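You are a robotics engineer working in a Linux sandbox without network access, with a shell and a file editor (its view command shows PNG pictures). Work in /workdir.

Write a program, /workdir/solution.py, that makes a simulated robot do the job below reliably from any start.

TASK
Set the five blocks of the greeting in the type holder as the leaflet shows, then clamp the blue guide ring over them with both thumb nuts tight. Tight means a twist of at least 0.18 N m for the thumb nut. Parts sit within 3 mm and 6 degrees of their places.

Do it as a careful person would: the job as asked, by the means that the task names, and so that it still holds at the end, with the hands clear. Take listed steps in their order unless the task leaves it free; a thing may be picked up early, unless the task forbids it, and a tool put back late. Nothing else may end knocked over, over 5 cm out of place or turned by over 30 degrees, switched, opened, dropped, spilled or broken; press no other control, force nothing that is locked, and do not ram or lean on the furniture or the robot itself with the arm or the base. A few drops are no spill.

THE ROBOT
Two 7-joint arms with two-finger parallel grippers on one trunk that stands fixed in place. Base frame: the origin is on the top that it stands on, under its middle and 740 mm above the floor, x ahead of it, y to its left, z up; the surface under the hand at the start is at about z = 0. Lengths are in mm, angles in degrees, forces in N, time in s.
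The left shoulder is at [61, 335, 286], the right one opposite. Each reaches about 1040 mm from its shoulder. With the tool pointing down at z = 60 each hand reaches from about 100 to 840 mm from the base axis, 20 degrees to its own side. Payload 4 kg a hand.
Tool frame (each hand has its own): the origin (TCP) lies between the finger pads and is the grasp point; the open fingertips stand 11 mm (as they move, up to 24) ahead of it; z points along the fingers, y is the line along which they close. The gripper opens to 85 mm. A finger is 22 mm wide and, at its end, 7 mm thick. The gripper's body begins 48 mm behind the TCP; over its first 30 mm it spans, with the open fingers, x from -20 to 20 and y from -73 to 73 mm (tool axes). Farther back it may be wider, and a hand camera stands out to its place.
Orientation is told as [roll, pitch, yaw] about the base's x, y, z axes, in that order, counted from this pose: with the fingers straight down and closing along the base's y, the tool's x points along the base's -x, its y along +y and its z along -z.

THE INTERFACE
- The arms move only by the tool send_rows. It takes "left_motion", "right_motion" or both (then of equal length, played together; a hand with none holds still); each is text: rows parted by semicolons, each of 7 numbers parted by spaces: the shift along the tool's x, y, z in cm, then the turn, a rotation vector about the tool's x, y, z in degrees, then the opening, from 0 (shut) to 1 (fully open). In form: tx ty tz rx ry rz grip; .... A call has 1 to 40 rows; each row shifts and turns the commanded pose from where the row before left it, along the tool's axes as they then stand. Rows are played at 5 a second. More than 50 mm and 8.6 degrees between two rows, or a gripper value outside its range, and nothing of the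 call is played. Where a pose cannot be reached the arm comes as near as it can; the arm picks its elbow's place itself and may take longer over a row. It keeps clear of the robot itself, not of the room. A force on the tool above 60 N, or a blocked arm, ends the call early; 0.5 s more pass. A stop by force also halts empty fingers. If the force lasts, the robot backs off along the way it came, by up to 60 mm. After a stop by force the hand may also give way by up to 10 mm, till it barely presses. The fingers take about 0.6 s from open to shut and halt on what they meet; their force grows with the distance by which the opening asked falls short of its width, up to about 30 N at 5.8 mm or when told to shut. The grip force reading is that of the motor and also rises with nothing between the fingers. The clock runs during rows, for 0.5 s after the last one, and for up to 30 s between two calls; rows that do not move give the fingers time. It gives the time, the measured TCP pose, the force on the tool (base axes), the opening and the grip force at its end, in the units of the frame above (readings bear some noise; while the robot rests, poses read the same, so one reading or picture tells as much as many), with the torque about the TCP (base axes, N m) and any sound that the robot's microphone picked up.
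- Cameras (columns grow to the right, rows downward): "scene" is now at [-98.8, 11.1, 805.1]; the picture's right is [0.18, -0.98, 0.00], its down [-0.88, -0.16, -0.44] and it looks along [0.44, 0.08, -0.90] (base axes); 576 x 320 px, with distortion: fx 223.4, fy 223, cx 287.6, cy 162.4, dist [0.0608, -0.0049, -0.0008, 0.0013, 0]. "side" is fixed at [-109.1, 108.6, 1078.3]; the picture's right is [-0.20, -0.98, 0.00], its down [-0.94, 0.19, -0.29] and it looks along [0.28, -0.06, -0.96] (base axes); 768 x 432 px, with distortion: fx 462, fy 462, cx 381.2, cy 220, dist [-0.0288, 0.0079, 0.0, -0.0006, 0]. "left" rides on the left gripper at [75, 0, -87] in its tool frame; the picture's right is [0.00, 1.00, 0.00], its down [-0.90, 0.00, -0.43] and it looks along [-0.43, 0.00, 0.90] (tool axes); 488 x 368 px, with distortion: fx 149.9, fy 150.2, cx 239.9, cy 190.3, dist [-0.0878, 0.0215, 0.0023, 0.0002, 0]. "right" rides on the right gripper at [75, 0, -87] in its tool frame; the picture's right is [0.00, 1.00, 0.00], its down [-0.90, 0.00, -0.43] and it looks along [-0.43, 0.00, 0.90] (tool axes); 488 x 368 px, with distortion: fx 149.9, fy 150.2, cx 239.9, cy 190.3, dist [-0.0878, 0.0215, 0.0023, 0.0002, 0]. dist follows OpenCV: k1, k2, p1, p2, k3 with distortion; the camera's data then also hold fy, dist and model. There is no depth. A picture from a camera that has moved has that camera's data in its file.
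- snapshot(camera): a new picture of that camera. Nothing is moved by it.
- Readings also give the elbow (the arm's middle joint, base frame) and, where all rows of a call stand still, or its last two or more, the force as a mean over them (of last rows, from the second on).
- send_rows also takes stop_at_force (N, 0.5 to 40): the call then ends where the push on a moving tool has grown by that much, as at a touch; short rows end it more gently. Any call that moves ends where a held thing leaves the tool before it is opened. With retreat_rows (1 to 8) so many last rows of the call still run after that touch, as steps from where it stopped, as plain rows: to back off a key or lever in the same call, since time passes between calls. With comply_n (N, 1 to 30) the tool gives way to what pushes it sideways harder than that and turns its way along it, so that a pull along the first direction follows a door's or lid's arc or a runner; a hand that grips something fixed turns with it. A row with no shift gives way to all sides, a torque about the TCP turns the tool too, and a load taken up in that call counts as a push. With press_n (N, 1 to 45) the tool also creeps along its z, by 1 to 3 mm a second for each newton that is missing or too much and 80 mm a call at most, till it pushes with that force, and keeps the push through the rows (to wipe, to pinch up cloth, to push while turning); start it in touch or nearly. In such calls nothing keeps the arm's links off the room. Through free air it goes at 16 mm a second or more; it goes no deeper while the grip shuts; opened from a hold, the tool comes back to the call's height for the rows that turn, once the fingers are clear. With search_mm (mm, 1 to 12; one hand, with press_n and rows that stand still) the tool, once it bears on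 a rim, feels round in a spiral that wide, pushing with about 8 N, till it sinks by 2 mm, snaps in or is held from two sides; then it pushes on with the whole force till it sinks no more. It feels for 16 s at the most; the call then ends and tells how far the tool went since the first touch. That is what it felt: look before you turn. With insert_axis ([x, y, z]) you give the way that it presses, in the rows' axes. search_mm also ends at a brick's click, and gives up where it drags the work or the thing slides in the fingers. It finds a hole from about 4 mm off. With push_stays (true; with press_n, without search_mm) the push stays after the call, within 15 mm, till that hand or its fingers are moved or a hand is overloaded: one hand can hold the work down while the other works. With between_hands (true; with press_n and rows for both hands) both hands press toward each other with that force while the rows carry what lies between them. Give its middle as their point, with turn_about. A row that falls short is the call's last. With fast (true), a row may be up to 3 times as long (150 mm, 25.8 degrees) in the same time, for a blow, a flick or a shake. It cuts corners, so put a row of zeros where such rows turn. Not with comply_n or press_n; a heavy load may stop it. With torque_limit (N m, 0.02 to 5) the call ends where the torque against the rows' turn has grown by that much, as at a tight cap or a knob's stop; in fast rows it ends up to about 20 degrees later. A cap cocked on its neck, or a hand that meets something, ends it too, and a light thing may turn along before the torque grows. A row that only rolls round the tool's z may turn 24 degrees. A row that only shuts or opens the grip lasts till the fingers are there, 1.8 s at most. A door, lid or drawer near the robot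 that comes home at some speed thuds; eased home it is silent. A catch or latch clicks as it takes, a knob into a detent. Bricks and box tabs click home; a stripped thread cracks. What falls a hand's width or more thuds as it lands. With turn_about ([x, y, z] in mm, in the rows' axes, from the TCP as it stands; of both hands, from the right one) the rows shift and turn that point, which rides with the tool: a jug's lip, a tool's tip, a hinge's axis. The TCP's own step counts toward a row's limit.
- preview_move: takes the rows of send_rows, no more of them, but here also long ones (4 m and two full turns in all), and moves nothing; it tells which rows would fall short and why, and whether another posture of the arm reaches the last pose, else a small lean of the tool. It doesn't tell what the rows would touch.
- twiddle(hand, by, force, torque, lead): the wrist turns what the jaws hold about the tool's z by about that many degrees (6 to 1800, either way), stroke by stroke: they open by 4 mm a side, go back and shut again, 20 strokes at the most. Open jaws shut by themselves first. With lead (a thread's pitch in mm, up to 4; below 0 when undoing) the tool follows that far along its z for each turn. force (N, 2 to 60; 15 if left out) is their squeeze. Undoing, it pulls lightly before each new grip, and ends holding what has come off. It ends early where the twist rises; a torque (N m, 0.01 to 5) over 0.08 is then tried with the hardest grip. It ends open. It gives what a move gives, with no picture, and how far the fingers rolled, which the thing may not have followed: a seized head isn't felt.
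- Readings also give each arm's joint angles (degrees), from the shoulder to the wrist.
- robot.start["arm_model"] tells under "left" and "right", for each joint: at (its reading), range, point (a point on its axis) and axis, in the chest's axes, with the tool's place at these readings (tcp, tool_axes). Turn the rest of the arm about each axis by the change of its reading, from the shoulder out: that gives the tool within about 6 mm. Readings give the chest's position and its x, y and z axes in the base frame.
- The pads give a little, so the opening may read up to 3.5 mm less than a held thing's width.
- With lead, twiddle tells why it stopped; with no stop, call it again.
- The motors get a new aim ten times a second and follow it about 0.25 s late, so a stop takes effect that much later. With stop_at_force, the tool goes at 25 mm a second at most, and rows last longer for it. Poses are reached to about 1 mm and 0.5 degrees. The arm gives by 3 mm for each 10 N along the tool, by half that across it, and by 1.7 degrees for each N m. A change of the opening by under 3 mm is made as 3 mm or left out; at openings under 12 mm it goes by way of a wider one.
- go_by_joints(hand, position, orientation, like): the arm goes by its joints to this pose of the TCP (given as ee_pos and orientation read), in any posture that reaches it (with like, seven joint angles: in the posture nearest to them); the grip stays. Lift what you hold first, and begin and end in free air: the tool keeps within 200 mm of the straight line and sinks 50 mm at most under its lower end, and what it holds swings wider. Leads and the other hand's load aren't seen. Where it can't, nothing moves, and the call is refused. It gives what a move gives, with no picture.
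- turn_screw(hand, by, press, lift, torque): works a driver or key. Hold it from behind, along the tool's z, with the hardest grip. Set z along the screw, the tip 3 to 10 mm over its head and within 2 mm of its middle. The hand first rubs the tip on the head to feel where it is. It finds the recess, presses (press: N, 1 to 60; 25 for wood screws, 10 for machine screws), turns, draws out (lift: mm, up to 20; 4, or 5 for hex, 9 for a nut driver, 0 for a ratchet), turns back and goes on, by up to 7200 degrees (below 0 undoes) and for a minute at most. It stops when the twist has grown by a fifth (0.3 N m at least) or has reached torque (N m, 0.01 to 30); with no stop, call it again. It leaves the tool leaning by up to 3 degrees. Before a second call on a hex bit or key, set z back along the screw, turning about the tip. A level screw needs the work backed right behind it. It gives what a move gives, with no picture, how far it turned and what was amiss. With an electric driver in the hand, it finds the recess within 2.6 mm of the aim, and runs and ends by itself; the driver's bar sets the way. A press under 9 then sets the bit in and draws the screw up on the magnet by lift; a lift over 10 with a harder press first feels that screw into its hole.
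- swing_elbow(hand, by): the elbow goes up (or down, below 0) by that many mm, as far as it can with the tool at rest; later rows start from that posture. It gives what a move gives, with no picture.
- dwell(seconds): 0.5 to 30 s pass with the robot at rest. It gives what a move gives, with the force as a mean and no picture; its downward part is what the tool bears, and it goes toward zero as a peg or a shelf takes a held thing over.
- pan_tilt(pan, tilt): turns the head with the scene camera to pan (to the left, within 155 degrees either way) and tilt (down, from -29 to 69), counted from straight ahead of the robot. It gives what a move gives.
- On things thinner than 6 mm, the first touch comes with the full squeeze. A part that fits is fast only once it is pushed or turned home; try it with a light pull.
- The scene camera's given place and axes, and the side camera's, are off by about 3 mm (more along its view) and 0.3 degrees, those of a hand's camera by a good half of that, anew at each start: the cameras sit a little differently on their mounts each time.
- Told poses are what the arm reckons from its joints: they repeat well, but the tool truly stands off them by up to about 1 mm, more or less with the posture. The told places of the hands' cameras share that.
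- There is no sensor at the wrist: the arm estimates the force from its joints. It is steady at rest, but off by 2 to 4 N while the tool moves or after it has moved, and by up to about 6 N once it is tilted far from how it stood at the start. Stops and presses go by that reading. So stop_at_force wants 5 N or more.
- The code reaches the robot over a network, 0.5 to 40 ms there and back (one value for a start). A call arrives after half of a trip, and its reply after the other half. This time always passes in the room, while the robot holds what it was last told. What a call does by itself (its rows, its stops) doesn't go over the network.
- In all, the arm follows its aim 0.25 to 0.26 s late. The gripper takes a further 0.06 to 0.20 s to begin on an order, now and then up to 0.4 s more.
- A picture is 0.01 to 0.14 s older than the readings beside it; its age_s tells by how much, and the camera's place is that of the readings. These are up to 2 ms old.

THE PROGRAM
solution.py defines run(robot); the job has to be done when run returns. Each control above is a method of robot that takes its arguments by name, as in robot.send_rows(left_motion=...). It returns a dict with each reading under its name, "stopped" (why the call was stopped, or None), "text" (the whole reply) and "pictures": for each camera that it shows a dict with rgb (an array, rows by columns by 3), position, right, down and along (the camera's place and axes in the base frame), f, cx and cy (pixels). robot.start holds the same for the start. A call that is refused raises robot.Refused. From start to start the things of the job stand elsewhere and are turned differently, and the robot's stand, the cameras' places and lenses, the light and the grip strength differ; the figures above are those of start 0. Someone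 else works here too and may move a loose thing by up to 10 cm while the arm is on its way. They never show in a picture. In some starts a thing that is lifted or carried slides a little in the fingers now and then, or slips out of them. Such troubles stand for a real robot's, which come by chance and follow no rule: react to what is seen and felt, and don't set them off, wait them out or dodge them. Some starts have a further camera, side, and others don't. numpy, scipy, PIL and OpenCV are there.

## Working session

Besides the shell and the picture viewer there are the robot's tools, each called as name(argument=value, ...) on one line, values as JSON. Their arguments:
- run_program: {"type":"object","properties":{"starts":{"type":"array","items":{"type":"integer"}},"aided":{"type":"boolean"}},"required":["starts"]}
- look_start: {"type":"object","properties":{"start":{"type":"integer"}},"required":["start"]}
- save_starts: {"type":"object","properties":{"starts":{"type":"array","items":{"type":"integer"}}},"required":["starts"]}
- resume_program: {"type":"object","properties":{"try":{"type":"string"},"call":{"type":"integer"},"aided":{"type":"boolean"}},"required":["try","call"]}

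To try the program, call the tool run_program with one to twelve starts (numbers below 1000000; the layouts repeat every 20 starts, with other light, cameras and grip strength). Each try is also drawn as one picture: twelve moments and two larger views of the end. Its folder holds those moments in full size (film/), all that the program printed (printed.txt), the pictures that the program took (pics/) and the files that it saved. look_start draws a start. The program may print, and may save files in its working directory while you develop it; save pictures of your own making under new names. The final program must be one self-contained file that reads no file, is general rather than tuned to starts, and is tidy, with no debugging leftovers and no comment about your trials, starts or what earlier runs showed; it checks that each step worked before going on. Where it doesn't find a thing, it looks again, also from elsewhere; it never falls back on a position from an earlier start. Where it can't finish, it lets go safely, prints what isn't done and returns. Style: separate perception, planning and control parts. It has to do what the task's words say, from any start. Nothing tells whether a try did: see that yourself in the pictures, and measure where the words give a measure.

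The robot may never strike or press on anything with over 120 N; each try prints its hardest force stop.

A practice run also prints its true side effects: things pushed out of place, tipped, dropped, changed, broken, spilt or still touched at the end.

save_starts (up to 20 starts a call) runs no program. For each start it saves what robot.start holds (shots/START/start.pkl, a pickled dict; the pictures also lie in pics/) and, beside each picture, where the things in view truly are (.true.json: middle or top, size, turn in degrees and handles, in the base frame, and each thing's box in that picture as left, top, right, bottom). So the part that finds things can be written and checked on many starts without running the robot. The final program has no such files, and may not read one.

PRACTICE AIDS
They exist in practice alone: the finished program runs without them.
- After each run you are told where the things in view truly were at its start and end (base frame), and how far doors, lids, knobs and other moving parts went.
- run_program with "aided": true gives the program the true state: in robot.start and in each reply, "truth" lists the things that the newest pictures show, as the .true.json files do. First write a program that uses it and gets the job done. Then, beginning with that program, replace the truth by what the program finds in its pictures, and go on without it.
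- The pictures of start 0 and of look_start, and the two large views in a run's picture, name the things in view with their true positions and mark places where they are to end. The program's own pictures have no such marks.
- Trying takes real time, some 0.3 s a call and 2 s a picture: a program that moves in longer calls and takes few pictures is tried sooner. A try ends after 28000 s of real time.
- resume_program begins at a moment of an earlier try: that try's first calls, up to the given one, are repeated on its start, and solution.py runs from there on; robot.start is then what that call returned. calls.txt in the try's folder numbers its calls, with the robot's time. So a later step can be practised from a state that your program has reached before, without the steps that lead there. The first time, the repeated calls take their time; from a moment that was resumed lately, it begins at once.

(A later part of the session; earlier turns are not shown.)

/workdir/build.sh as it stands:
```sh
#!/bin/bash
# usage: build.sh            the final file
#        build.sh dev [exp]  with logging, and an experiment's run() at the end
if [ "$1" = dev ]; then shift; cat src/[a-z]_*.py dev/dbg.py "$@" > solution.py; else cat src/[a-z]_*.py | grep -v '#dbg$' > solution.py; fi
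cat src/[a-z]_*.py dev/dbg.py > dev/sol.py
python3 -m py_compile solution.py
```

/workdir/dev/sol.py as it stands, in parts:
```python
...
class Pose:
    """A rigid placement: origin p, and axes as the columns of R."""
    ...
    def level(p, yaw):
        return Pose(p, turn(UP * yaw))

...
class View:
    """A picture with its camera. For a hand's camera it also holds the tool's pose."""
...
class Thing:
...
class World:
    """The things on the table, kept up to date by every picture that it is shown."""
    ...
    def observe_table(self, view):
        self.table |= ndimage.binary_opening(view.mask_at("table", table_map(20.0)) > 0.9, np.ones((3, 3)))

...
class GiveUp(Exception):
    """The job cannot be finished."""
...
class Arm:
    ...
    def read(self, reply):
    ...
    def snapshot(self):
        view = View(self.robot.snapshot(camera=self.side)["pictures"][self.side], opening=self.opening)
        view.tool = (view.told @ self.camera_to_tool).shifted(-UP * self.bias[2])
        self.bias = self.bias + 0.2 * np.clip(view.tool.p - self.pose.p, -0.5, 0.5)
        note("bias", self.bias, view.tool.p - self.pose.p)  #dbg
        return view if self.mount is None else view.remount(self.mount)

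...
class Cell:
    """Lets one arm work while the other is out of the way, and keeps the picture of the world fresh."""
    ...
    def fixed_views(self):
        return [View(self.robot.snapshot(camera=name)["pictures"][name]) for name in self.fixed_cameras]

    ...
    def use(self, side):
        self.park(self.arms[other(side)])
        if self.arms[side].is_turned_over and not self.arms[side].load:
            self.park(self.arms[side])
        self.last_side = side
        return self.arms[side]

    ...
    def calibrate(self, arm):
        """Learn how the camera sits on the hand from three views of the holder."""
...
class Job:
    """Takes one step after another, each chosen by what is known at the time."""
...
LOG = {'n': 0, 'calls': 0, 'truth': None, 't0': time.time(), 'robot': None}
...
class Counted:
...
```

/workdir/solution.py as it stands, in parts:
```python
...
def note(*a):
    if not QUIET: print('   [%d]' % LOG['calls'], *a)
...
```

resume_program(try="047_start74", call=149)

```text
start 74: the program crashed; ended at 222 s after 0 calls; force stops 0; side effects: none; picture: runs/048_start74/film.png
truly, at the start (base frame, mm): type holder middle [238.0, -512.0, 22.0], turned 49.0 degrees; have type block middle [210.0, -171.0, 12.0], turned 102.0 degrees; shortest type block middle [137.0, -220.0, 12.0], turned 44.0 degrees; day type block middle [278.0, -296.0, 12.0], turned -99.0 degrees; heart type block middle [237.0, -16.0, 12.0], turned 125.0 degrees; lovely type block middle [316.0, -235.0, 12.0], turned 107.0 degrees; guide ring middle [488.0, -325.0, 15.0], turned -45.0 degrees; thumb nut middle [306.0, -400.0, 8.0], turned -180.0 degrees; thumb nut middle [172.0, -266.0, 8.0], turned -8.0 degrees; leaflet middle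 [465.0, -29.0, 133.0], turned -41.0 degrees; ring rest middle [488.0, -325.0, 6.0], turned -45.0 degrees
truly, at the end (base frame, mm): type holder middle [238.0, -512.0, 22.0], turned 49.0 degrees; have type block middle [243.0, -505.0, 13.0], turned 45.0 degrees; shortest type block middle [228.0, -725.0, 9.0], turned 53.0 degrees; day type block middle [278.0, -296.0, 12.0], turned -99.0 degrees; heart type block middle [237.0, -16.0, 12.0], turned 125.0 degrees; lovely type block middle [316.0, -235.0, 12.0], turned 107.0 degrees; guide ring middle [488.0, -325.0, 15.0], turned -45.0 degrees; thumb nut middle [306.0, -400.0, 8.0], turned -180.0 degrees; thumb nut middle [172.0, -266.0, 8.0], turned -8.0 degrees; ring rest middle [488.0, -325.0, 6.0], turned -45.0 degrees; leaflet middle [465.0, -29.0, 133.0], turned -41.0 degrees
Traceback (most recent call last):
  File "solution.py", line 3355, in run
    plain_run(Counted(robot))
    ~~~~~~~~~^^^^^^^^^^^^^^^^
  File "solution.py", line 3282, in run
    Job(robot).run()
    ~~~^^^^^^^
  File "solution.py", line 3043, in __init__
    self.cell = Cell(robot)
                ~~~~^^^^^^^
  File "solution.py", line 2493, in __init__
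    self.arms = {side: Arm(robot, side) for side in ARM_AXIS}
                       ~~~^^^^^^^^^^^^^
  File "solution.py", line 2299, in __init__
    camera = View(robot.start["pictures"][side]).told
                  ~~~~~~~~~~~~~~~~~~~~~~~^^^^^^
KeyError: 'left'
```

```bash
cd /workdir && ls -t dev | head -20; ls runs | tail -8; diff <(cat src/[a-z]_*.py dev/dbg.py) runs/043*/solution.py | tail -40; sed -n 60,90p dev/dbg.py
```

```text
t65.py
sol.py
t64.py
t63.py
t62.py
t61.py
t60.py
t59.py
t58.py
t57.py
t56.py
t55.py
e61.py
t54.py
t53.py
t52.py
e60.py
t51.py
t50.py
t45.py
047_start69
047_start70
047_start71
047_start72
047_start73
047_start74
047_start75
048_start74
>             return [t for t in world.things if t.view is None and t.kind != "rest" and not t.placed and world.on_table(t.pose.p, -20.0)]
3357a3323,3360
> 
> 
> def run(robot):
>     LOG['calls'] = 177
>     robot = Counted(robot)
>     job = Job.__new__(Job)
>     first = dict(robot.start); first['pictures'] = {n: robot.snapshot(camera=n)['pictures'][n] for n in ('scene', 'side', 'left', 'right')}
>     class Begin: start = first
>     job.cell = Cell(Begin)
>     job.cell.robot = robot
>     for arm in job.cell.arms.values():
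>         arm.robot = robot; arm.read(robot.start); arm.aim = arm.pose
>     job.troubles, job.main, job.home, job.checked = (Setback, robot.Refused), 'left', None, False
>     left = job.cell.arms['left']; left.mount = np.array([-0.13, 0.57, 0.51, -0.02, -0.24, 0.0]); left.asked_opening = left.opening
>     job.cell.arms['right'].parked = True; job.cell.last_side = 'left'
>     w = job.cell.world = World(Pose.level((485.32, 213.03, 0), -132))
>     for v in job.cell.fixed_views(): w.observe_table(v)
>     H = Pose.level((332.7, 445.5, 0), 139.9); seen = View.__new__(View)
>     w.things = [Thing('holder', H, seen)] + [Thing(k, H @ SEATS[k], placed=True) for k in ('a', 'have', 'heart')]
>     w.things += [Thing('day', level_at(H @ SEATS['day'], 8.0), astray=True), Thing('lovely', Pose.level((461, 354, 11.5), -4), seen),
>                  Thing('nut', Pose((255, 389, 7.5)), seen), Thing('nut', Pose((237, 62, 7.5)), seen),
>                  Thing('ring', Pose.level((272, 202, 18), -165), seen), Thing('rest', Pose.level((272, 202, 0), -165))]
>     if left.opening > 5:
>         left.asked_opening = 0.0
>         hold = Pose.tool(UP * (BLOCK_HEIGHT / 2 - TOP_GRIP + finger_reach(14.0)), 180.0).inverse()
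>         def tool(tilt, y, z):
>             edge = Pose((0, -BLOCK_WIDTH / 2, -BLOCK_HEIGHT / 2))
>             return H @ Pose((11.5, y, z), turn((tilt, 0, 0))) @ edge.inverse() @ hold.inverse()
>         note('now', ps(left.pose), 'model', ps(tool(0, -19, 15)))
>         left.through(tool(0, -19, 18), tool(0, -16, 18), tool(20, -14, 16), tool(38, -13, 10), step=2.0, angle=3.0)
>         left.grip(19.0)
>         left.through(left.aim @ Pose(-UP * 25))
>     plain = Job.deliver
>     def deliver(self, kind):
>         if kind == 'ring': raise GiveUp('enough')
>         plain(self, kind)
>     Job.deliver = deliver
>     job.run()
        def call(**k):
            LOG['calls'] += 1
            r = f(**k)
            if r.get('stopped') and "row's line" not in r['stopped']: note('STOP', r['stopped'][:200])
            if name == 'snapshot' and r.get('truth'): LOG['truth'] = r['truth']
            for line in r.get('text', '').split('\n'):
                if any(w in line.lower() for w in ('sound', 'heard', 'thud', 'crack', 'click')): note('SOUND', line[:200])
            for key in r:
                if 'sound' in key or 'hear' in key or 'micro' in key: note('SOUND', key, r[key])
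            return r
        return call
plain_run = run
def run(robot):
    plain_run(Counted(robot))
def peek(arm, tag=''):
    v = arm.snapshot(); log_view(v); note('peek', tag, arm.opening, arm.reply[arm.side + '_wrist_force'])
```

```bash
cd /workdir && cat > dev/e62.py <<'E'


def run(robot):
    LOG['calls'] = 149
    robot = Counted(robot)
    job = Job.__new__(Job)
    first = dict(robot.start); first['pictures'] = {n: robot.snapshot(camera=n)['pictures'][n] for n in ('scene', 'side', 'left', 'right')}
    class Begin: start = first
    job.cell = Cell(Begin)
    job.cell.robot = robot
    for arm in job.cell.arms.values():
        arm.robot = robot; arm.read(robot.start); arm.aim = arm.pose
    job.troubles, job.main, job.home, job.checked = (Setback, robot.Refused), 'right', None, False
    job.cell.arms['left'].parked = True; job.cell.last_side = 'right'
    w = job.cell.world = World(Pose.level((402, -98.75, 0), -41.5))
    for v in job.cell.fixed_views(): w.observe_table(v)
    H = Pose.level((238, -512, 0), 49); seen = View.__new__(View)
    w.things = [Thing('holder', H, seen), Thing('a', Pose((253, -583, 8)), astray=True), Thing('have', Pose((243, -505, 8)), astray=True)]
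    w.things += [Thing(k, Pose.level((x, y, 11.5), a), seen, sureness=0.5) for k, x, y, a in (('day', 278, -296, -99), ('heart', 237, -16, 125), ('lovely', 316, -235, 107))]
    w.things += [Thing('nut', Pose((306, -400, 7.5)), seen), Thing('nut', Pose((172, -266, 7.5)), seen),
                 Thing('ring', Pose.level((488, -325, 18), -45), seen), Thing('rest', Pose.level((488, -325, 0), -45))]
    job.cell.calibrate(job.cell.use('right'))
    plain = Job.deliver
    def deliver(self, kind):
        if kind == 'heart': raise GiveUp('enough')
        plain(self, kind)
    Job.deliver = deliver
    job.run()
E
./build.sh dev dev/e62.py
```

```text
(no output)
```

resume_program(try="047_start74", call=149)

```text
start 74: the program ran to its end; ended at 894 s after 405 calls; force stops 0; side effects: none; picture: runs/049_start74/film.png
truly, at the start (base frame, mm): type holder middle [238.0, -512.0, 22.0], turned 49.0 degrees; have type block middle [210.0, -171.0, 12.0], turned 102.0 degrees; shortest type block middle [137.0, -220.0, 12.0], turned 44.0 degrees; day type block middle [278.0, -296.0, 12.0], turned -99.0 degrees; heart type block middle [237.0, -16.0, 12.0], turned 125.0 degrees; lovely type block middle [316.0, -235.0, 12.0], turned 107.0 degrees; guide ring middle [488.0, -325.0, 15.0], turned -45.0 degrees; thumb nut middle [306.0, -400.0, 8.0], turned -180.0 degrees; thumb nut middle [172.0, -266.0, 8.0], turned -8.0 degrees; leaflet middle [465.0, -29.0, 133.0], turned -41.0 degrees; ring rest middle [488.0, -325.0, 6.0], turned -45.0 degrees
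truly, at the end (base frame, mm): type holder middle [238.0, -512.0, 22.0], turned 49.0 degrees; have type block middle [233.0, -496.0, 18.0], turned 48.0 degrees; shortest type block middle [215.0, -516.0, 18.0], turned 49.0 degrees; day type block middle [278.0, -296.0, 12.0], turned -99.0 degrees; heart type block middle [237.0, -16.0, 12.0], turned 125.0 degrees; lovely type block middle [316.0, -235.0, 12.0], turned 107.0 degrees; guide ring middle [488.0, -325.0, 15.0], turned -45.0 degrees; thumb nut middle [306.0, -400.0, 8.0], turned -180.0 degrees; thumb nut middle [172.0, -266.0, 8.0], turned -8.0 degrees; leaflet middle [465.0, -29.0, 133.0], turned -41.0 degrees
a [ 0.2   0.1   0.01  0.   -0.   -0.  ]
   [509] height [ 1.8 -2.2  5.6]
   [510] pushed [-0.3  0.1  6.7] [5.5, 0.6, -2.0]
== checkpoint 512 ['have'] real 702
   [516] bias [ 0.51 -0.46  0.31] [-0.19  0.03 -0.11]
   [516] view [ 252. -480.   65.]
   [516] holder fit [ 238.65 -512.17    0.06] yaw 48.53 tilt 0.04 0.97 196 33
   [519] bias [ 0.44 -0.43  0.31] [-0.33  0.19 -0.02]
   [519] view [ 229. -516.   65.]
   [519] holder fit [ 238.54 -512.18    0.15] yaw 48.49 tilt 0.02 0.94 147 31
   [519] holder fit [ 238.65 -512.17    0.06] yaw 48.53 tilt 0.04 0.97 196 33
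   [519] sits a [(0.99, [0.2, 0.3]), (0.98, [0.1, 0.6])]
== checkpoint 519 ['have'] real 710
   [519] move have right True False 0 from [ 499.95 -537.9    11.54] yaw 179.87 tilt 0.01 to [ 234.13 -496.15   17.56] yaw 48.53 tilt 0.04 tool [ 499.95 -537.9    42.73] yaw -0.13 tilt 179.99 14.0
   [523] bias [ 0.54 -0.39  0.36] [0.54 0.19 0.23]
   [523] view [ 500. -538.   78.]
   [523] track have [ 0.5 -0.1 -0.4] 0.058
   [526] grip have 13.9 [-0.9 -0.4 -0.3 -0.3  0.  -0.2]
   [527] bias [ 0.62 -0.34  0.38] [0.39 0.26 0.13]
   [527] likeness 0.95
   [527] in hand have [-0.7 -0.2  0.  -0.   0.  -0. ]
   [531] bias [ 0.59 -0.35  0.38] [-0.14 -0.03  0.  ]
   [531] view [ 257. -469.   96.]
   [531] holder fit [ 238.74 -512.23    0.04] yaw 48.49 tilt 0.02 0.98 173 35
   [531] likeness 0.94
   [531] in hand have [-0.1  -0.    0.01  0.   -0.   -0.  ]
   [534] settle [-0.22  0.26  0.    0.05  0.38  0.39]
   [535] bias [ 0.57 -0.3   0.37] [-0.1   0.22 -0.05]
   [535] view [ 237. -496.   74.]
   [535] likeness 0.95
   [535] in hand have [ 0.1 -0.1  0.   0.  -0.  -0. ]
   [536] height [ 1.6 -1.8 19.6]
   [539] settle [ 0.04  0.24 -0.2   0.3  -0.24 -0.11]
   [540] height [ 0.2 -2.  10.4]
   [542] height [ 0.5 -2.2  5.9]
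   [543] pushed [0.1 0.6 6.6] [2.4, -1.8, -0.1]
== checkpoint 545 ['heart'] real 754
   [549] bias [ 0.5  -0.34  0.4 ] [-0.33 -0.17  0.14]
   [549] view [ 263. -488.   65.]
   [549] holder fit [ 238.65 -512.24    0.17] yaw 48.52 tilt 0.04 0.98 204 34
   [552] bias [ 0.5  -0.39  0.4 ] [ 0.   -0.26 -0.01]
   [552] view [ 229. -516.   65.]
   [552] holder fit [ 238.69 -512.07    0.3 ] yaw 48.47 tilt 0.03 0.97 156 32
   [552] holder fit [ 238.65 -512.24    0.17] yaw 48.52 tilt 0.04 0.98 204 34
   [552] sits a [(0.98, [-0.3, 0.4]), (0.99, [-0.3, 0.7])]
   [552] sits have [(0.98, [-0.3, 0.6]), (0.97, [-0.3, 0.7])]
== checkpoint 552 ['heart'] real 761
Not done: heart, day, lovely, ring, nut, nut (enough).
```

```bash
cd /workdir && ./build.sh && cp solution.py backup/solution_050.py && cp -r src backup/src_050 && grep -E "checkpoint|Trying|move |hint|found|STOP|no way" runs/049_start74/printed.txt | cut -c1-210 | head -90; grep -c "#dbg\|note(" solution.py; awk 'length>160' solution.py | wc -l
```

```text
== checkpoint 164 ['a'] real 15
   [164] hint have [ 243. -505.    8.] 0 0.0 True
   [176] found have [ 243.38 -505.31   14.82] yaw 44.24 tilt 102.32 False True
   [176] move have right False True 1 from [ 243.38 -505.31   14.82] yaw 44.24 tilt 102.32 to [ 440. -640.    7.] yaw 60.00 tilt 90.00 tool [ 244.7  -507.43   40.29] yaw -45.49 tilt 167.62 36.0
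== checkpoint 190 ['a'] real 72
   [190] hint have [ 441. -640.   11.] 0 0.0 True
   [205] found have [ 439.44 -637.51    7.  ] yaw 61.34 tilt 90.00 False True
   [205] move have right False True 1 from [ 439.44 -637.51    7.  ] yaw 61.34 tilt 90.00 to [ 480. -600.    7.] yaw 60.00 tilt 90.00 tool [ 435.29 -635.24   25.92] yaw -28.66 tilt 180.00 36.0
== checkpoint 220 ['a'] real 134
   [220] hint have [ 480. -601.    7.] 0 0.0 True
   [234] found have [ 479.52 -599.84    7.  ] yaw 59.88 tilt 90.00 False True
   [234] move have right False True 1 from [ 479.52 -599.84    7.  ] yaw 59.88 tilt 90.00 to [ 520. -560.    7.] yaw 60.00 tilt 90.00 tool [ 475.43 -597.46   25.92] yaw -30.12 tilt 180.00 36.0
   [245] STOP stopped in row 6 (right hand): the held thing left the tool; the commanded pose is now the measured one
Trying again: stopped in row 6 (right hand): the held thing left the tool; the commanded pose is now the measured one
== checkpoint 245 ['a'] real 189
   [247] hint have [ 520. -560.    8.] 0 0.0 True
   [261] found have [ 490.54 -548.34    7.  ] yaw 58.45 tilt 90.00 False True
   [261] move have right False True 0 from [ 490.54 -548.34    7.  ] yaw 58.45 tilt 90.00 to [ 500.  -540.    11.5] yaw 180.00 tilt 0.00 tool [ 500.08 -554.2    27.72] yaw -31.55 tilt 150.00 36.0
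== checkpoint 275 ['a'] real 260
   [275] hint have [ 500. -539.   12.] 0 0.0 True
   [279] hint a [ 489. -619.   11.] 0 0.07 True
   [296] hint a [ 489. -619.   11.] 1 0.07 True
   [310] hint a [ 489. -619.   11.] 2 0.07 True
   [323] hint unknown [ 223. -728.   12.] 0 0.52 False
   [336] found a [ 228.02 -725.26    9.  ] yaw 177.28 tilt 90.00 False True
   [336] move a right False True 1 from [ 228.02 -725.26    9.  ] yaw 177.28 tilt 90.00 to [ 360. -720.    9.] yaw 90.00 tilt 90.00 tool [ 224.97 -725.15   26.84] yaw -2.09 tilt 180.00 14.0
== checkpoint 351 ['a'] real 409
   [351] hint a [ 360. -721.    9.] 0 0.0 True
   [365] found a [ 359.8 -721.5    9. ] yaw -117.76 tilt 90.00 False True
   [365] move a right False True 1 from [ 359.8 -721.5    9. ] yaw -117.76 tilt 90.00 to [ 360. -720.    9.] yaw 120.00 tilt 90.00 tool [ 359.89 -726.15   26.3 ] yaw -88.99 tilt 180.00 14.0
== checkpoint 380 ['a'] real 466
   [380] hint a [ 360. -720.    9.] 0 0.0 True
   [394] found a [ 360.18 -720.39    9.  ] yaw -32.62 tilt 90.00 False True
   [394] move a right False True 0 from [ 360.18 -720.39    9.  ] yaw -32.62 tilt 90.00 to [ 360.  -720.    11.5] yaw -150.00 tilt 0.00 tool [ 365.42 -729.37   28.28] yaw -59.76 tilt 150.00 14.0
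== checkpoint 410 ['a'] real 531
   [410] hint a [ 361. -720.   11.] 0 0.0 True
== checkpoint 414 ['a'] real 536
   [414] move a right True False 0 from [ 360.74 -720.26   11.5 ] yaw -150.36 tilt 0.00 to [ 216.33 -516.12   17.67] yaw 48.56 tilt 0.03 tool [ 360.74 -720.26   36.39] yaw 29.64 tilt 180.00 14.0
   [426] STOP stopped in row 7 (right hand): the held thing left the tool; the commanded pose is now the measured one
Trying again: stopped in row 7 (right hand): the held thing left the tool; the commanded pose is now the measured one
== checkpoint 426 ['a'] real 554
   [427] hint a [ 347. -679.    8.] 0 0.0 True
   [441] found a [ 355.93 -707.15    7.  ] yaw 13.83 tilt 90.00 False True
   [441] move a right False True 1 from [ 355.93 -707.15    7.  ] yaw 13.83 tilt 90.00 to [ 360. -720.    7.] yaw 30.00 tilt 90.00 tool [ 356.11 -707.87   27.57] yaw -76.17 tilt 180.00 18.0
== checkpoint 455 ['a'] real 602
   [455] hint a [ 360. -720.    7.] 0 0.0 True
   [469] found a [ 360.04 -719.73    7.  ] yaw 30.21 tilt 90.00 False True
   [469] move a right False True 0 from [ 360.04 -719.73    7.  ] yaw 30.21 tilt 90.00 to [ 360.  -720.    11.5] yaw -60.00 tilt 0.00 tool [ 365.98 -729.94   28.78] yaw -59.79 tilt 150.00 18.0
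== checkpoint 485 ['a'] real 661
   [485] hint a [ 360. -720.   12.] 0 0.0 True
== checkpoint 489 ['a'] real 667
   [489] move a right True False 0 from [ 360.26 -720.     11.5 ] yaw 121.27 tilt 0.00 to [ 216.12 -516.4    17.7 ] yaw 48.67 tilt 0.01 tool [ 360.26 -720.     36.39] yaw -58.73 tilt 180.00 14.0
== checkpoint 512 ['have'] real 702
== checkpoint 519 ['have'] real 710
   [519] move have right True False 0 from [ 499.95 -537.9    11.54] yaw 179.87 tilt 0.01 to [ 234.13 -496.15   17.56] yaw 48.53 tilt 0.04 tool [ 499.95 -537.9    42.73] yaw -0.13 tilt 179.99 14.0
== checkpoint 545 ['heart'] real 754
== checkpoint 552 ['heart'] real 761
0
0
```

run_program(starts=[77,78,79,80,81,82,83,84,85,89,94,96])

```text
start 77: the program ran to its end; ended at 1005 s after 467 calls; force stops 0; side effects: none; picture: runs/050_start77/film.png
truly, at the start (base frame, mm): type holder middle [427.0, 361.0, 22.0], turned -3.0 degrees; have type block middle [413.0, 544.0, 12.0], turned -36.0 degrees; shortest type block middle [618.0, 440.0, 12.0], turned -137.0 degrees; day type block middle [525.0, 616.0, 12.0], turned 111.0 degrees; heart type block middle [547.0, 268.0, 12.0], turned -116.0 degrees; lovely type block middle [600.0, 495.0, 12.0], turned -106.0 degrees; guide ring middle [335.0, 115.0, 15.0], turned -126.0 degrees; thumb nut middle [443.0, 206.0, 8.0], turned -43.0 degrees; thumb nut middle [374.0, 13.0, 8.0], turned 75.0 degrees; ring rest middle [335.0, 115.0, 6.0], turned -126.0 degrees; leaflet middle [666.0, 187.0, 133.0], turned -135.0 degrees
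truly, at the end (base frame, mm): type holder middle [427.0, 361.0, 22.0], turned -2.0 degrees; have type block middle [417.0, 347.0, 18.0], turned 178.0 degrees; shortest type block middle [444.0, 346.0, 18.0], turned 177.0 degrees; day type block middle [416.0, 376.0, 18.0], turned 177.0 degrees; heart type block middle [443.0, 375.0, 18.0], turned 178.0 degrees; lovely type block middle [426.0, 362.0, 18.0], turned 178.0 degrees; guide ring middle [427.0, 361.0, 28.0], turned -3.0 degrees; thumb nut middle [367.0, 364.0, 38.0], turned -19.0 degrees; thumb nut middle [487.0, 359.0, 38.0], turned 137.0 degrees
Trying again: stopped in row 10 (left hand): the held thing left the tool; the commanded pose is now the measured one
Trying again: the a has slid in the fingers
Trying again: the have has slid in the fingers
Done: the greeting is set, and the ring is clamped with both nuts tight.

start 78: the program ran to its end; ended at 870 s after 352 calls; force stops 0; side effects: none; picture: runs/050_start78/film.png
truly, at the start (base frame, mm): type holder middle [221.0, -173.0, 22.0], turned 180.0 degrees; have type block middle [354.0, 173.0, 12.0], turned 44.0 degrees; shortest type block middle [404.0, 277.0, 12.0], turned 133.0 degrees; day type block middle [122.0, -35.0, 12.0], turned -80.0 degrees; heart type block middle [382.0, 86.0, 12.0], turned -155.0 degrees; lovely type block middle [233.0, 32.0, 12.0], turned -133.0 degrees; guide ring middle [396.0, -306.0, 15.0], turned -92.0 degrees; thumb nut middle [310.0, -70.0, 8.0], turned 96.0 degrees; thumb nut middle [309.0, -258.0, 8.0], turned 78.0 degrees; leaflet middle [603.0, -31.0, 133.0], turned -93.0 degrees; ring rest middle [396.0, -306.0, 6.0], turned -92.0 degrees
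truly, at the end (base frame, mm): type holder middle [221.0, -173.0, 22.0], turned 180.0 degrees; have type block middle [212.0, -187.0, 18.0], turned 179.0 degrees; shortest type block middle [239.0, -188.0, 18.0], turned 180.0 degrees; day type block middle [209.0, -158.0, 18.0], turned 180.0 degrees; heart type block middle [237.0, -159.0, 18.0], turned 180.0 degrees; lovely type block middle [220.0, -173.0, 18.0], turned 179.0 degrees; guide ring middle [220.0, -173.0, 28.0], turned -1.0 degrees; thumb nut middle [281.0, -173.0, 38.0], turned 118.0 degrees; thumb nut middle [161.0, -173.0, 38.0], turned 101.0 degrees
Done: the greeting is set, and the ring is clamped with both nuts tight.

start 79: the program ran to its end; ended at 987 s after 438 calls; force stops 0; side effects: none; picture: runs/050_start79/film.png
truly, at the start (base frame, mm): type holder middle [194.0, 267.0, 22.0], turned 62.0 degrees; have type block middle [591.0, 301.0, 12.0], turned 16.0 degrees; shortest type block middle [385.0, 366.0, 12.0], turned -103.0 degrees; day type block middle [710.0, 329.0, 12.0], turned 69.0 degrees; heart type block middle [311.0, 160.0, 12.0], turned 96.0 degrees; lovely type block middle [439.0, 326.0, 12.0], turned -43.0 degrees; guide ring middle [313.0, -19.0, 15.0], turned -129.0 degrees; thumb nut middle [404.0, 49.0, 8.0], turned 29.0 degrees; thumb nut middle [423.0, 121.0, 8.0], turned -95.0 degrees; ring rest middle [313.0, -19.0, 6.0], turned -129.0 degrees; leaflet middle [598.0, 12.0, 133.0], turned -136.0 degrees
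truly, at the end (base frame, mm): type holder middle [194.0, 267.0, 22.0], turned 62.0 degrees; have type block middle [185.0, 281.0, 18.0], turned 62.0 degrees; shortest type block middle [172.0, 258.0, 18.0], turned 62.0 degrees; day type block middle [212.0, 270.0, 18.0], turned 62.0 degrees; heart type block middle [199.0, 246.0, 18.0], turned 62.0 degrees; lovely type block middle [194.0, 267.0, 18.0], turned 62.0 degrees; guide ring middle [194.0, 267.0, 28.0], turned -118.0 degrees; thumb nut middle [222.0, 320.0, 38.0], turned 66.0 degrees; thumb nut middle [165.0, 214.0, 38.0], turned -11.0 degrees
Done: the greeting is set, and the ring is clamped with both nuts tight.

start 80: the program ran to its end; ended at 1020 s after 471 calls; force stops 0; side effects: none; picture: runs/050_start80/film.png
truly, at the start (base frame, mm): type holder middle [253.0, 108.0, 22.0], turned -79.0 degrees; have type block middle [85.0, 12.0, 12.0], turned 116.0 degrees; shortest type block middle [102.0, 133.0, 12.0], turned 146.0 degrees; day type block middle [405.0, 109.0, 12.0], turned 158.0 degrees; heart type block middle [263.0, 259.0, 12.0], turned -33.0 degrees; lovely type block middle [202.0, 253.0, 12.0], turned -97.0 degrees; guide ring middle [267.0, -141.0, 15.0], turned -101.0 degrees; thumb nut middle [391.0, 19.0, 8.0], turned -101.0 degrees; thumb nut middle [425.0, -51.0, 8.0], turned -15.0 degrees; leaflet middle [572.0, -16.0, 133.0], turned -89.0 degrees; ring rest middle [267.0, -141.0, 6.0], turned -101.0 degrees
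truly, at the end (base frame, mm): type holder middle [253.0, 107.0, 22.0], turned -79.0 degrees; have type block middle [237.0, 113.0, 18.0], turned 101.0 degrees; shortest type block middle [242.0, 87.0, 18.0], turned 101.0 degrees; day type block middle [265.0, 121.0, 18.0], turned 101.0 degrees; heart type block middle [270.0, 95.0, 18.0], turned 101.0 degrees; lovely type block middle [253.0, 108.0, 18.0], turned 101.0 degrees; guide ring middle [253.0, 107.0, 28.0], turned -79.0 degrees; thumb nut middle [242.0, 166.0, 38.0], turned -67.0 degrees; thumb nut middle [264.0, 49.0, 38.0], turned 52.0 degrees
Trying again: the ring has slid in the fingers
Trying again: stopped in row 7 (right hand): the held thing left the tool; the commanded pose is now the measured one
Trying again: stopped in row 8 (right hand): the held thing left the tool; the commanded pose is now the measured one
Done: the greeting is set, and the ring is clamped with both nuts tight.

start 81: the program ran to its end; ended at 1218 s after 578 calls; force stops 0; side effects: none; picture: runs/050_start81/film.png
truly, at the start (base frame, mm): type holder middle [411.0, 166.0, 22.0], turned -35.0 degrees; have type block middle [281.0, 279.0, 12.0], turned -104.0 degrees; shortest type block middle [358.0, 447.0, 12.0], turned 132.0 degrees; day type block middle [287.0, 441.0, 12.0], turned 174.0 degrees; heart type block middle [379.0, 294.0, 12.0], turned 141.0 degrees; lovely type block middle [259.0, 137.0, 12.0], turned -179.0 degrees; guide ring middle [163.0, -46.0, 15.0], turned -160.0 degrees; thumb nut middle [377.0, 3.0, 8.0], turned 41.0 degrees; thumb nut middle [297.0, 69.0, 8.0], turned 45.0 degrees; leaflet middle [513.0, -72.0, 133.0], turned -132.0 degrees; ring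 rest middle [163.0, -46.0, 6.0], turned -160.0 degrees
truly, at the end (base frame, mm): type holder middle [411.0, 166.0, 22.0], turned -35.0 degrees; have type block middle [396.0, 161.0, 18.0], turned 145.0 degrees; shortest type block middle [418.0, 144.0, 18.0], turned 145.0 degrees; day type block middle [409.0, 185.0, 18.0], turned 145.0 degrees; heart type block middle [432.0, 169.0, 18.0], turned 145.0 degrees; lovely type block middle [411.0, 167.0, 18.0], turned 145.0 degrees; guide ring middle [410.0, 167.0, 28.0], turned -35.0 degrees; thumb nut middle [460.0, 132.0, 38.0], turned 74.0 degrees; thumb nut middle [362.0, 200.0, 38.0], turned 79.0 degrees; leaflet middle [513.0, -72.0, 133.0], turned -132.0 degrees
Trying again: stopped in row 10 (left hand): the held thing left the tool; the commanded pose is now the measured one
Trying again: stopped in row 11 (left hand): the held thing left the tool; the commanded pose is now the measured one
Trying again: stopped in row 6 (left hand): the held thing left the tool; the commanded pose is now the measured one
Done: the greeting is set, and the ring is clamped with both nuts tight.

start 82: the program ran to its end; ended at 1165 s after 565 calls; force stops 0; side effects: none; picture: runs/050_start82/film.png
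truly, at the start (base frame, mm): type holder middle [217.0, -74.0, 22.0], turned 80.0 degrees; have type block middle [410.0, 177.0, 12.0], turned -177.0 degrees; shortest type block middle [296.0, 67.0, 12.0], turned -148.0 degrees; day type block middle [424.0, -42.0, 12.0], turned 163.0 degrees; heart type block middle [284.0, 117.0, 12.0], turned 96.0 degrees; lovely type block middle [246.0, 119.0, 12.0], turned 73.0 degrees; guide ring middle [391.0, -212.0, 15.0], turned -86.0 degrees; thumb nut middle [350.0, 80.0, 8.0], turned -159.0 degrees; thumb nut middle [53.0, -108.0, 8.0], turned 130.0 degrees; leaflet middle [566.0, -13.0, 133.0], turned -93.0 degrees; ring rest middle [391.0, -212.0, 6.0], turned -86.0 degrees
truly, at the end (base frame, mm): type holder middle [217.0, -73.0, 22.0], turned 80.0 degrees; have type block middle [205.0, -62.0, 18.0], turned 80.0 degrees; shortest type block middle [200.0, -88.0, 18.0], turned 80.0 degrees; day type block middle [234.0, -64.0, 18.0], turned 80.0 degrees; heart type block middle [229.0, -91.0, 18.0], turned 80.0 degrees; lovely type block middle [218.0, -73.0, 18.0], turned 80.0 degrees; guide ring middle [218.0, -74.0, 28.0], turned -101.0 degrees; thumb nut middle [228.0, -14.0, 38.0], turned -149.0 degrees; thumb nut middle [207.0, -132.0, 38.0], turned -177.0 degrees
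Trying again: the have has slid in the fingers
Trying again: stopped in row 5 (left hand): the held thing left the tool; the commanded pose is now the measured one
Trying again: stopped in row 7 (left hand): the held thing left the tool; the commanded pose is now the measured one
Trying again: stopped in row 10 (left hand): the held thing left the tool; the commanded pose is now the measured one
Done: the greeting is set, and the ring is clamped with both nuts tight.

start 83: the program ran to its end; ended at 892 s after 396 calls; force stops 0; side effects: none; picture: runs/050_start83/film.png
truly, at the start (base frame, mm): type holder middle [269.0, 176.0, 22.0], turned 144.0 degrees; have type block middle [541.0, 252.0, 12.0], turned -59.0 degrees; shortest type block middle [438.0, 235.0, 12.0], turned -75.0 degrees; day type block middle [341.0, 343.0, 12.0], turned 177.0 degrees; heart type block middle [405.0, 311.0, 12.0], turned 60.0 degrees; lovely type block middle [313.0, 23.0, 12.0], turned -32.0 degrees; guide ring middle [144.0, -75.0, 15.0], turned -147.0 degrees; thumb nut middle [123.0, 69.0, 8.0], turned -94.0 degrees; thumb nut middle [63.0, 125.0, 8.0], turned -145.0 degrees; leaflet middle [454.0, -59.0, 133.0], turned -132.0 degrees; ring rest middle [144.0, -75.0, 6.0], turned -147.0 degrees
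truly, at the end (base frame, mm): type holder middle [269.0, 176.0, 22.0], turned 143.0 degrees; have type block middle [285.0, 182.0, 18.0], turned -37.0 degrees; shortest type block middle [263.0, 199.0, 18.0], turned -37.0 degrees; day type block middle [270.0, 158.0, 18.0], turned -37.0 degrees; heart type block middle [247.0, 174.0, 18.0], turned -37.0 degrees; lovely type block middle [269.0, 177.0, 18.0], turned -37.0 degrees; guide ring middle [269.0, 176.0, 28.0], turned -37.0 degrees; thumb nut middle [221.0, 212.0, 38.0], turned -68.0 degrees; thumb nut middle [317.0, 140.0, 38.0], turned -163.0 degrees; leaflet middle [454.0, -59.0, 133.0], turned -132.0 degrees
Done: the greeting is set, and the ring is clamped with both nuts tight.

start 84: the program ran to its end; ended at 1174 s after 547 calls; force stops 0; side effects: none; picture: runs/050_start84/film.png
truly, at the start (base frame, mm): type holder middle [333.0, 446.0, 22.0], turned 140.0 degrees; have type block middle [654.0, 484.0, 12.0], turned -163.0 degrees; shortest type block middle [402.0, 284.0, 12.0], turned -138.0 degrees; day type block middle [505.0, 568.0, 12.0], turned 29.0 degrees; heart type block middle [629.0, 524.0, 12.0], turned 62.0 degrees; lovely type block middle [461.0, 354.0, 12.0], turned -4.0 degrees; guide ring middle [272.0, 202.0, 15.0], turned -165.0 degrees; thumb nut middle [255.0, 389.0, 8.0], turned -75.0 degrees; thumb nut middle [237.0, 62.0, 8.0], turned 5.0 degrees; leaflet middle [556.0, 153.0, 133.0], turned -132.0 degrees; ring rest middle [272.0, 202.0, 6.0], turned -165.0 degrees
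truly, at the end (base frame, mm): type holder middle [333.0, 445.0, 22.0], turned 140.0 degrees; have type block middle [317.0, 440.0, 18.0], turned 140.0 degrees; shortest type block middle [337.0, 422.0, 18.0], turned 140.0 degrees; day type block middle [334.0, 464.0, 18.0], turned 140.0 degrees; heart type block middle [354.0, 446.0, 18.0], turned 140.0 degrees; lovely type block middle [333.0, 445.0, 18.0], turned 140.0 degrees; guide ring middle [333.0, 446.0, 28.0], turned 139.0 degrees; thumb nut middle [379.0, 407.0, 38.0], turned -107.0 degrees; thumb nut middle [287.0, 484.0, 38.0], turned 105.0 degrees
Trying again: stopped in row 3 (left hand): the held thing left the tool; the commanded pose is now the measured one
Trying again: stopped in row 4 (left hand): the held thing left the tool; the commanded pose is now the measured one
Done: the greeting is set, and the ring is clamped with both nuts tight.

start 85: the program ran to its end; ended at 1881 s after 959 calls; force stops 0; side effects: none; picture: runs/050_start85/film.png
truly, at the start (base frame, mm): type holder middle [443.0, 293.0, 22.0], turned 44.0 degrees; have type block middle [593.0, 215.0, 12.0], turned -72.0 degrees; shortest type block middle [502.0, 183.0, 12.0], turned 175.0 degrees; day type block middle [421.0, 64.0, 12.0], turned 110.0 degrees; heart type block middle [410.0, 403.0, 12.0], turned -74.0 degrees; lovely type block middle [446.0, 454.0, 12.0], turned 55.0 degrees; guide ring middle [308.0, -29.0, 15.0], turned -131.0 degrees; thumb nut middle [212.0, 198.0, 8.0], turned 158.0 degrees; thumb nut middle [304.0, 81.0, 8.0], turned -38.0 degrees; ring rest middle [308.0, -29.0, 6.0], turned -131.0 degrees; leaflet middle [609.0, 13.0, 133.0], turned -135.0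 degrees
truly, at the end (base frame, mm): type holder middle [444.0, 292.0, 22.0], turned 44.0 degrees; have type block middle [440.0, 309.0, 18.0], turned 44.0 degrees; shortest type block middle [420.0, 290.0, 18.0], turned 44.0 degrees; day type block middle [462.0, 290.0, 18.0], turned 44.0 degrees; heart type block middle [442.0, 271.0, 18.0], turned 44.0 degrees; lovely type block middle [444.0, 292.0, 18.0], turned 44.0 degrees; guide ring middle [444.0, 292.0, 28.0], turned 44.0 degrees; thumb nut middle [400.0, 251.0, 38.0], turned -133.0 degrees; thumb nut middle [487.0, 334.0, 38.0], turned -65.0 degrees
Trying again: stopped in row 22 (left hand): the held thing left the tool; the commanded pose is now the measured one
Trying again: stopped in row 28 (left hand): the held thing left the tool; the commanded pose is now the measured one
Trying again: stopped in row 13 (left hand): the held thing left the tool; the commanded pose is now the measured one
Trying again: stopped in row 1 (left hand): the held thing left the tool; the commanded pose is now the measured one
Trying again: stopped in row 7 (left hand): the held thing left the tool; the commanded pose is now the measured one
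Done: the greeting is set, and the ring is clamped with both nuts tight.

start 89: the program ran to its end; ended at 999 s after 431 calls; force stops 0; side effects: none; picture: runs/050_start89/film.png
truly, at the start (base frame, mm): type holder middle [269.0, 231.0, 22.0], turned 2.0 degrees; have type block middle [277.0, 140.0, 12.0], turned -156.0 degrees; shortest type block middle [208.0, 598.0, 12.0], turned 165.0 degrees; day type block middle [217.0, 340.0, 12.0], turned 170.0 degrees; heart type block middle [241.0, 406.0, 12.0], turned -146.0 degrees; lovely type block middle [341.0, 349.0, 12.0], turned -51.0 degrees; guide ring middle [385.0, 80.0, 15.0], turned -67.0 degrees; thumb nut middle [477.0, 229.0, 8.0], turned 147.0 degrees; thumb nut middle [130.0, 135.0, 8.0], turned 27.0 degrees; ring rest middle [385.0, 80.0, 6.0], turned -67.0 degrees; leaflet middle [619.0, 255.0, 133.0], turned -90.0 degrees
truly, at the end (base frame, mm): type holder middle [269.0, 231.0, 22.0], turned 1.0 degrees; have type block middle [278.0, 246.0, 18.0], turned 2.0 degrees; shortest type block middle [251.0, 245.0, 18.0], turned 1.0 degrees; day type block middle [281.0, 217.0, 18.0], turned 1.0 degrees; heart type block middle [254.0, 217.0, 18.0], turned 1.0 degrees; lovely type block middle [269.0, 232.0, 18.0], turned 2.0 degrees; guide ring middle [269.0, 232.0, 28.0], turned -178.0 degrees; thumb nut middle [329.0, 233.0, 38.0], turned 172.0 degrees; thumb nut middle [209.0, 230.0, 38.0], turned 53.0 degrees
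Done: the greeting is set, and the ring is clamped with both nuts tight.

start 94: the program ran to its end; ended at 1196 s after 530 calls; force stops 0; side effects: none; picture: runs/050_start94/film.png
truly, at the start (base frame, mm): type holder middle [238.0, -512.0, 22.0], turned 49.0 degrees; have type block middle [210.0, -171.0, 12.0], turned 102.0 degrees; shortest type block middle [137.0, -220.0, 12.0], turned 44.0 degrees; day type block middle [278.0, -296.0, 12.0], turned -99.0 degrees; heart type block middle [237.0, -16.0, 12.0], turned 125.0 degrees; lovely type block middle [316.0, -235.0, 12.0], turned 107.0 degrees; guide ring middle [488.0, -325.0, 15.0], turned -45.0 degrees; thumb nut middle [306.0, -400.0, 8.0], turned -180.0 degrees; thumb nut middle [172.0, -266.0, 8.0], turned -8.0 degrees; leaflet middle [465.0, -29.0, 133.0], turned -41.0 degrees; ring rest middle [488.0, -325.0, 6.0], turned -45.0 degrees
truly, at the end (base frame, mm): type holder middle [237.0, -510.0, 22.0], turned 49.0 degrees; have type block middle [232.0, -494.0, 18.0], turned 49.0 degrees; shortest type block middle [214.0, -514.0, 18.0], turned 49.0 degrees; day type block middle [256.0, -511.0, 18.0], turned 49.0 degrees; heart type block middle [237.0, -531.0, 18.0], turned 49.0 degrees; lovely type block middle [238.0, -510.0, 18.0], turned 49.0 degrees; guide ring middle [238.0, -510.0, 28.0], turned -132.0 degrees; thumb nut middle [197.0, -555.0, 38.0], turned 162.0 degrees; thumb nut middle [277.0, -465.0, 38.0], turned 12.0 degrees; leaflet middle [465.0, -29.0, 133.0], turned -41.0 degrees
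Trying again: stopped in row 17 (right hand): the held thing left the tool; the commanded pose is now the measured one
Done: the greeting is set, and the ring is clamped with both nuts tight.

start 96: the program ran to its end; ended at 1086 s after 474 calls; force stops 0; side effects: none; picture: runs/050_start96/film.png
truly, at the start (base frame, mm): type holder middle [243.0, 444.0, 22.0], turned 173.0 degrees; have type block middle [418.0, 203.0, 12.0], turned 178.0 degrees; shortest type block middle [534.0, 337.0, 12.0], turned 24.0 degrees; day type block middle [486.0, 308.0, 12.0], turned -116.0 degrees; heart type block middle [374.0, 380.0, 12.0], turned 85.0 degrees; lovely type block middle [445.0, 336.0, 12.0], turned 31.0 degrees; guide ring middle [208.0, 165.0, 15.0], turned -108.0 degrees; thumb nut middle [459.0, 238.0, 8.0], turned -129.0 degrees; thumb nut middle [338.0, 340.0, 8.0], turned 135.0 degrees; leaflet middle [486.0, 51.0, 133.0], turned -133.0 degrees; ring rest middle [208.0, 165.0, 6.0], turned -108.0 degrees
truly, at the end (base frame, mm): type holder middle [270.0, 456.0, 22.0], turned 154.0 degrees; have type block middle [256.0, 448.0, 18.0], turned 154.0 degrees; shortest type block middle [280.0, 436.0, 18.0], turned 154.0 degrees; day type block middle [266.0, 474.0, 18.0], turned 154.0 degrees; heart type block middle [290.0, 462.0, 18.0], turned 154.0 degrees; lovely type block middle [270.0, 456.0, 18.0], turned 154.0 degrees; guide ring middle [269.0, 456.0, 28.0], turned -26.0 degrees; thumb nut middle [216.0, 482.0, 38.0], turned 33.0 degrees; thumb nut middle [324.0, 429.0, 38.0], turned 175.0 degrees; leaflet middle [486.0, 51.0, 133.0], turned -133.0 degrees
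Trying again: the have has slid in the fingers
Trying again: stopped in row 18 (left hand): the held thing left the tool; the commanded pose is now the measured one
Done: the greeting is set, and the ring is clamped with both nuts tight.
```

```bash
cd /workdir && cmp solution.py runs/050_start96/solution.py && echo "same file as run" ; grep -nE "open\(|pickle|truth|#dbg|start [0-9]|trial|earlier run" solution.py | head; python - <<'E'
import numpy as np
# holder, have, a, day, heart, lovely, ring, nut, nut as (x, y, z, turn), from the run's report
R={77:[(427,361,22,-2),(417,347,18,178),(444,346,18,177),(416,376,18,177),(443,375,18,178),(426,362,18,178),(427,361,28,-3),(367,364,38,0),(487,359,38,0)],
78:[(221,-173,22,180),(212,-187,18,179),(239,-188,18,180),(209,-158,18,180),(237,-159,18,180),(220,-173,18,179),(220,-173,28,-1),(281,-173,38,0),(161,-173,38,0)],
79:[(194,267,22,62),(185,281,18,62),(172,258,18,62),(212,270,18,62),(199,246,18,62),(194,267,18,62),(194,267,28,-118),(222,320,38,0),(165,214,38,0)],
80:[(253,107,22,-79),(237,113,18,101),(242,87,18,101),(265,121,18,101),(270,95,18,101),(253,108,18,101),(253,107,28,-79),(242,166,38,0),(264,49,38,0)],
81:[(411,166,22,-35),(396,161,18,145),(418,144,18,145),(409,185,18,145),(432,169,18,145),(411,167,18,145),(410,167,28,-35),(460,132,38,0),(362,200,38,0)],
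82:[(217,-73,22,80),(205,-62,18,80),(200,-88,18,80),(234,-64,18,80),(229,-91,18,80),(218,-73,18,80),(218,-74,28,-101),(228,-14,38,0),(207,-132,38,0)],
83:[(269,176,22,143),(285,182,18,-37),(263,199,18,-37),(270,158,18,-37),(247,174,18,-37),(269,177,18,-37),(269,176,28,-37),(221,212,38,0),(317,140,38,0)],
84:[(333,445,22,140),(317,440,18,140),(337,422,18,140),(334,464,18,140),(354,446,18,140),(333,445,18,140),(333,446,28,139),(379,407,38,0),(287,484,38,0)],
85:[(444,292,22,44),(440,309,18,44),(420,290,18,44),(462,290,18,44),(442,271,18,44),(444,292,18,44),(444,292,28,44),(400,251,38,0),(487,334,38,0)],
89:[(269,231,22,1),(278,246,18,2),(251,245,18,1),(281,217,18,1),(254,217,18,1),(269,232,18,2),(269,232,28,-178),(329,233,38,0),(209,230,38,0)],
94:[(237,-510,22,49),(232,-494,18,49),(214,-514,18,49),(256,-511,18,49),(237,-531,18,49),(238,-510,18,49),(238,-510,28,-132),(197,-555,38,0),(277,-465,38,0)],
96:[(270,456,22,154),(256,448,18,154),(280,436,18,154),(266,474,18,154),(290,462,18,154),(270,456,18,154),(269,456,28,-26),(216,482,38,0),(324,429,38,0)]}
S=np.array([(9,14),(-18,14),(11.5,-14),(-15.5,-14),(0,0),(0,0),(60,0),(60,0)])
for s,r in R.items():
    r=np.array(r,float); y=r[0,3]+180*(abs((r[1,3]-r[0,3]+180)%360-180)>90); c,n=np.cos(np.radians(y)),np.sin(np.radians(y))
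    q=(r[1:,:2]-r[0,:2])@np.array([[c,-n],[n,c]]); q[6:,0]=abs(q[6:,0])
    print(s,'worst mm %.1f'%np.linalg.norm(q-S,axis=1).max(),'worst deg %.0f'%max(abs((r[1:6,3]-y+180)%360-180).max(),abs((r[6,3]-y+90)%180-90)))
E
cat runs/050_start*/printed.txt | grep -c "left the tool"; cat runs/050_start*/printed.txt | grep -c "has slid"; grep -l "left the tool" runs/050_start*/printed.txt | wc -l
```

```text
same file as run
77 worst mm 1.4 worst deg 1
78 worst mm 1.1 worst deg 1
79 worst mm 1.2 worst deg 0
80 worst mm 1.0 worst deg 0
81 worst mm 1.4 worst deg 0
82 worst mm 1.4 worst deg 1
83 worst mm 1.2 worst deg 0
84 worst mm 1.2 worst deg 1
85 worst mm 1.4 worst deg 0
89 worst mm 1.0 worst deg 1
94 worst mm 1.0 worst deg 1
96 worst mm 1.0 worst deg 0
18
5
8
```

View /workdir/runs/050_start85/film.png

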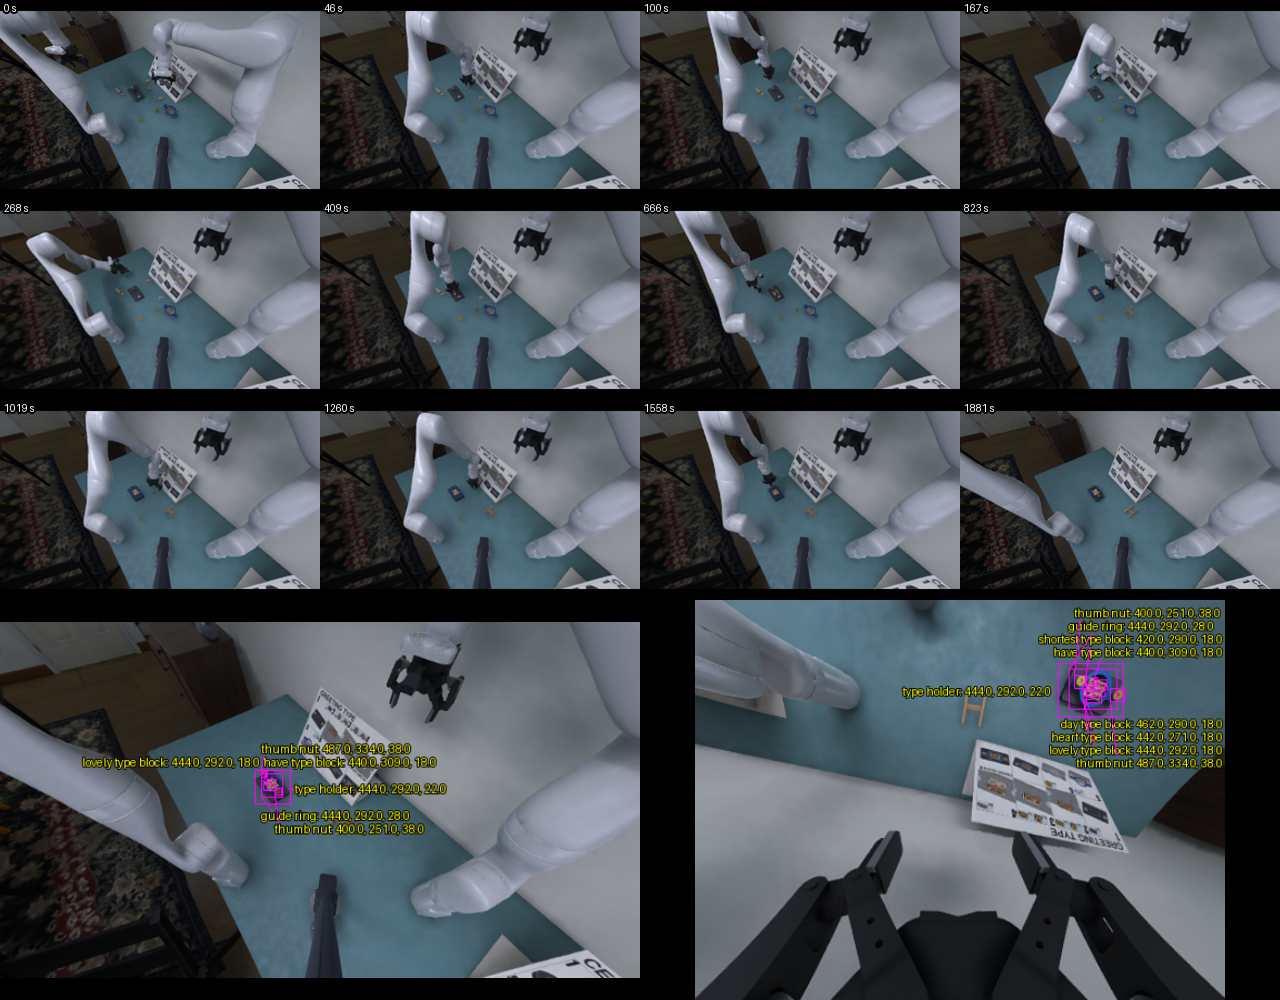

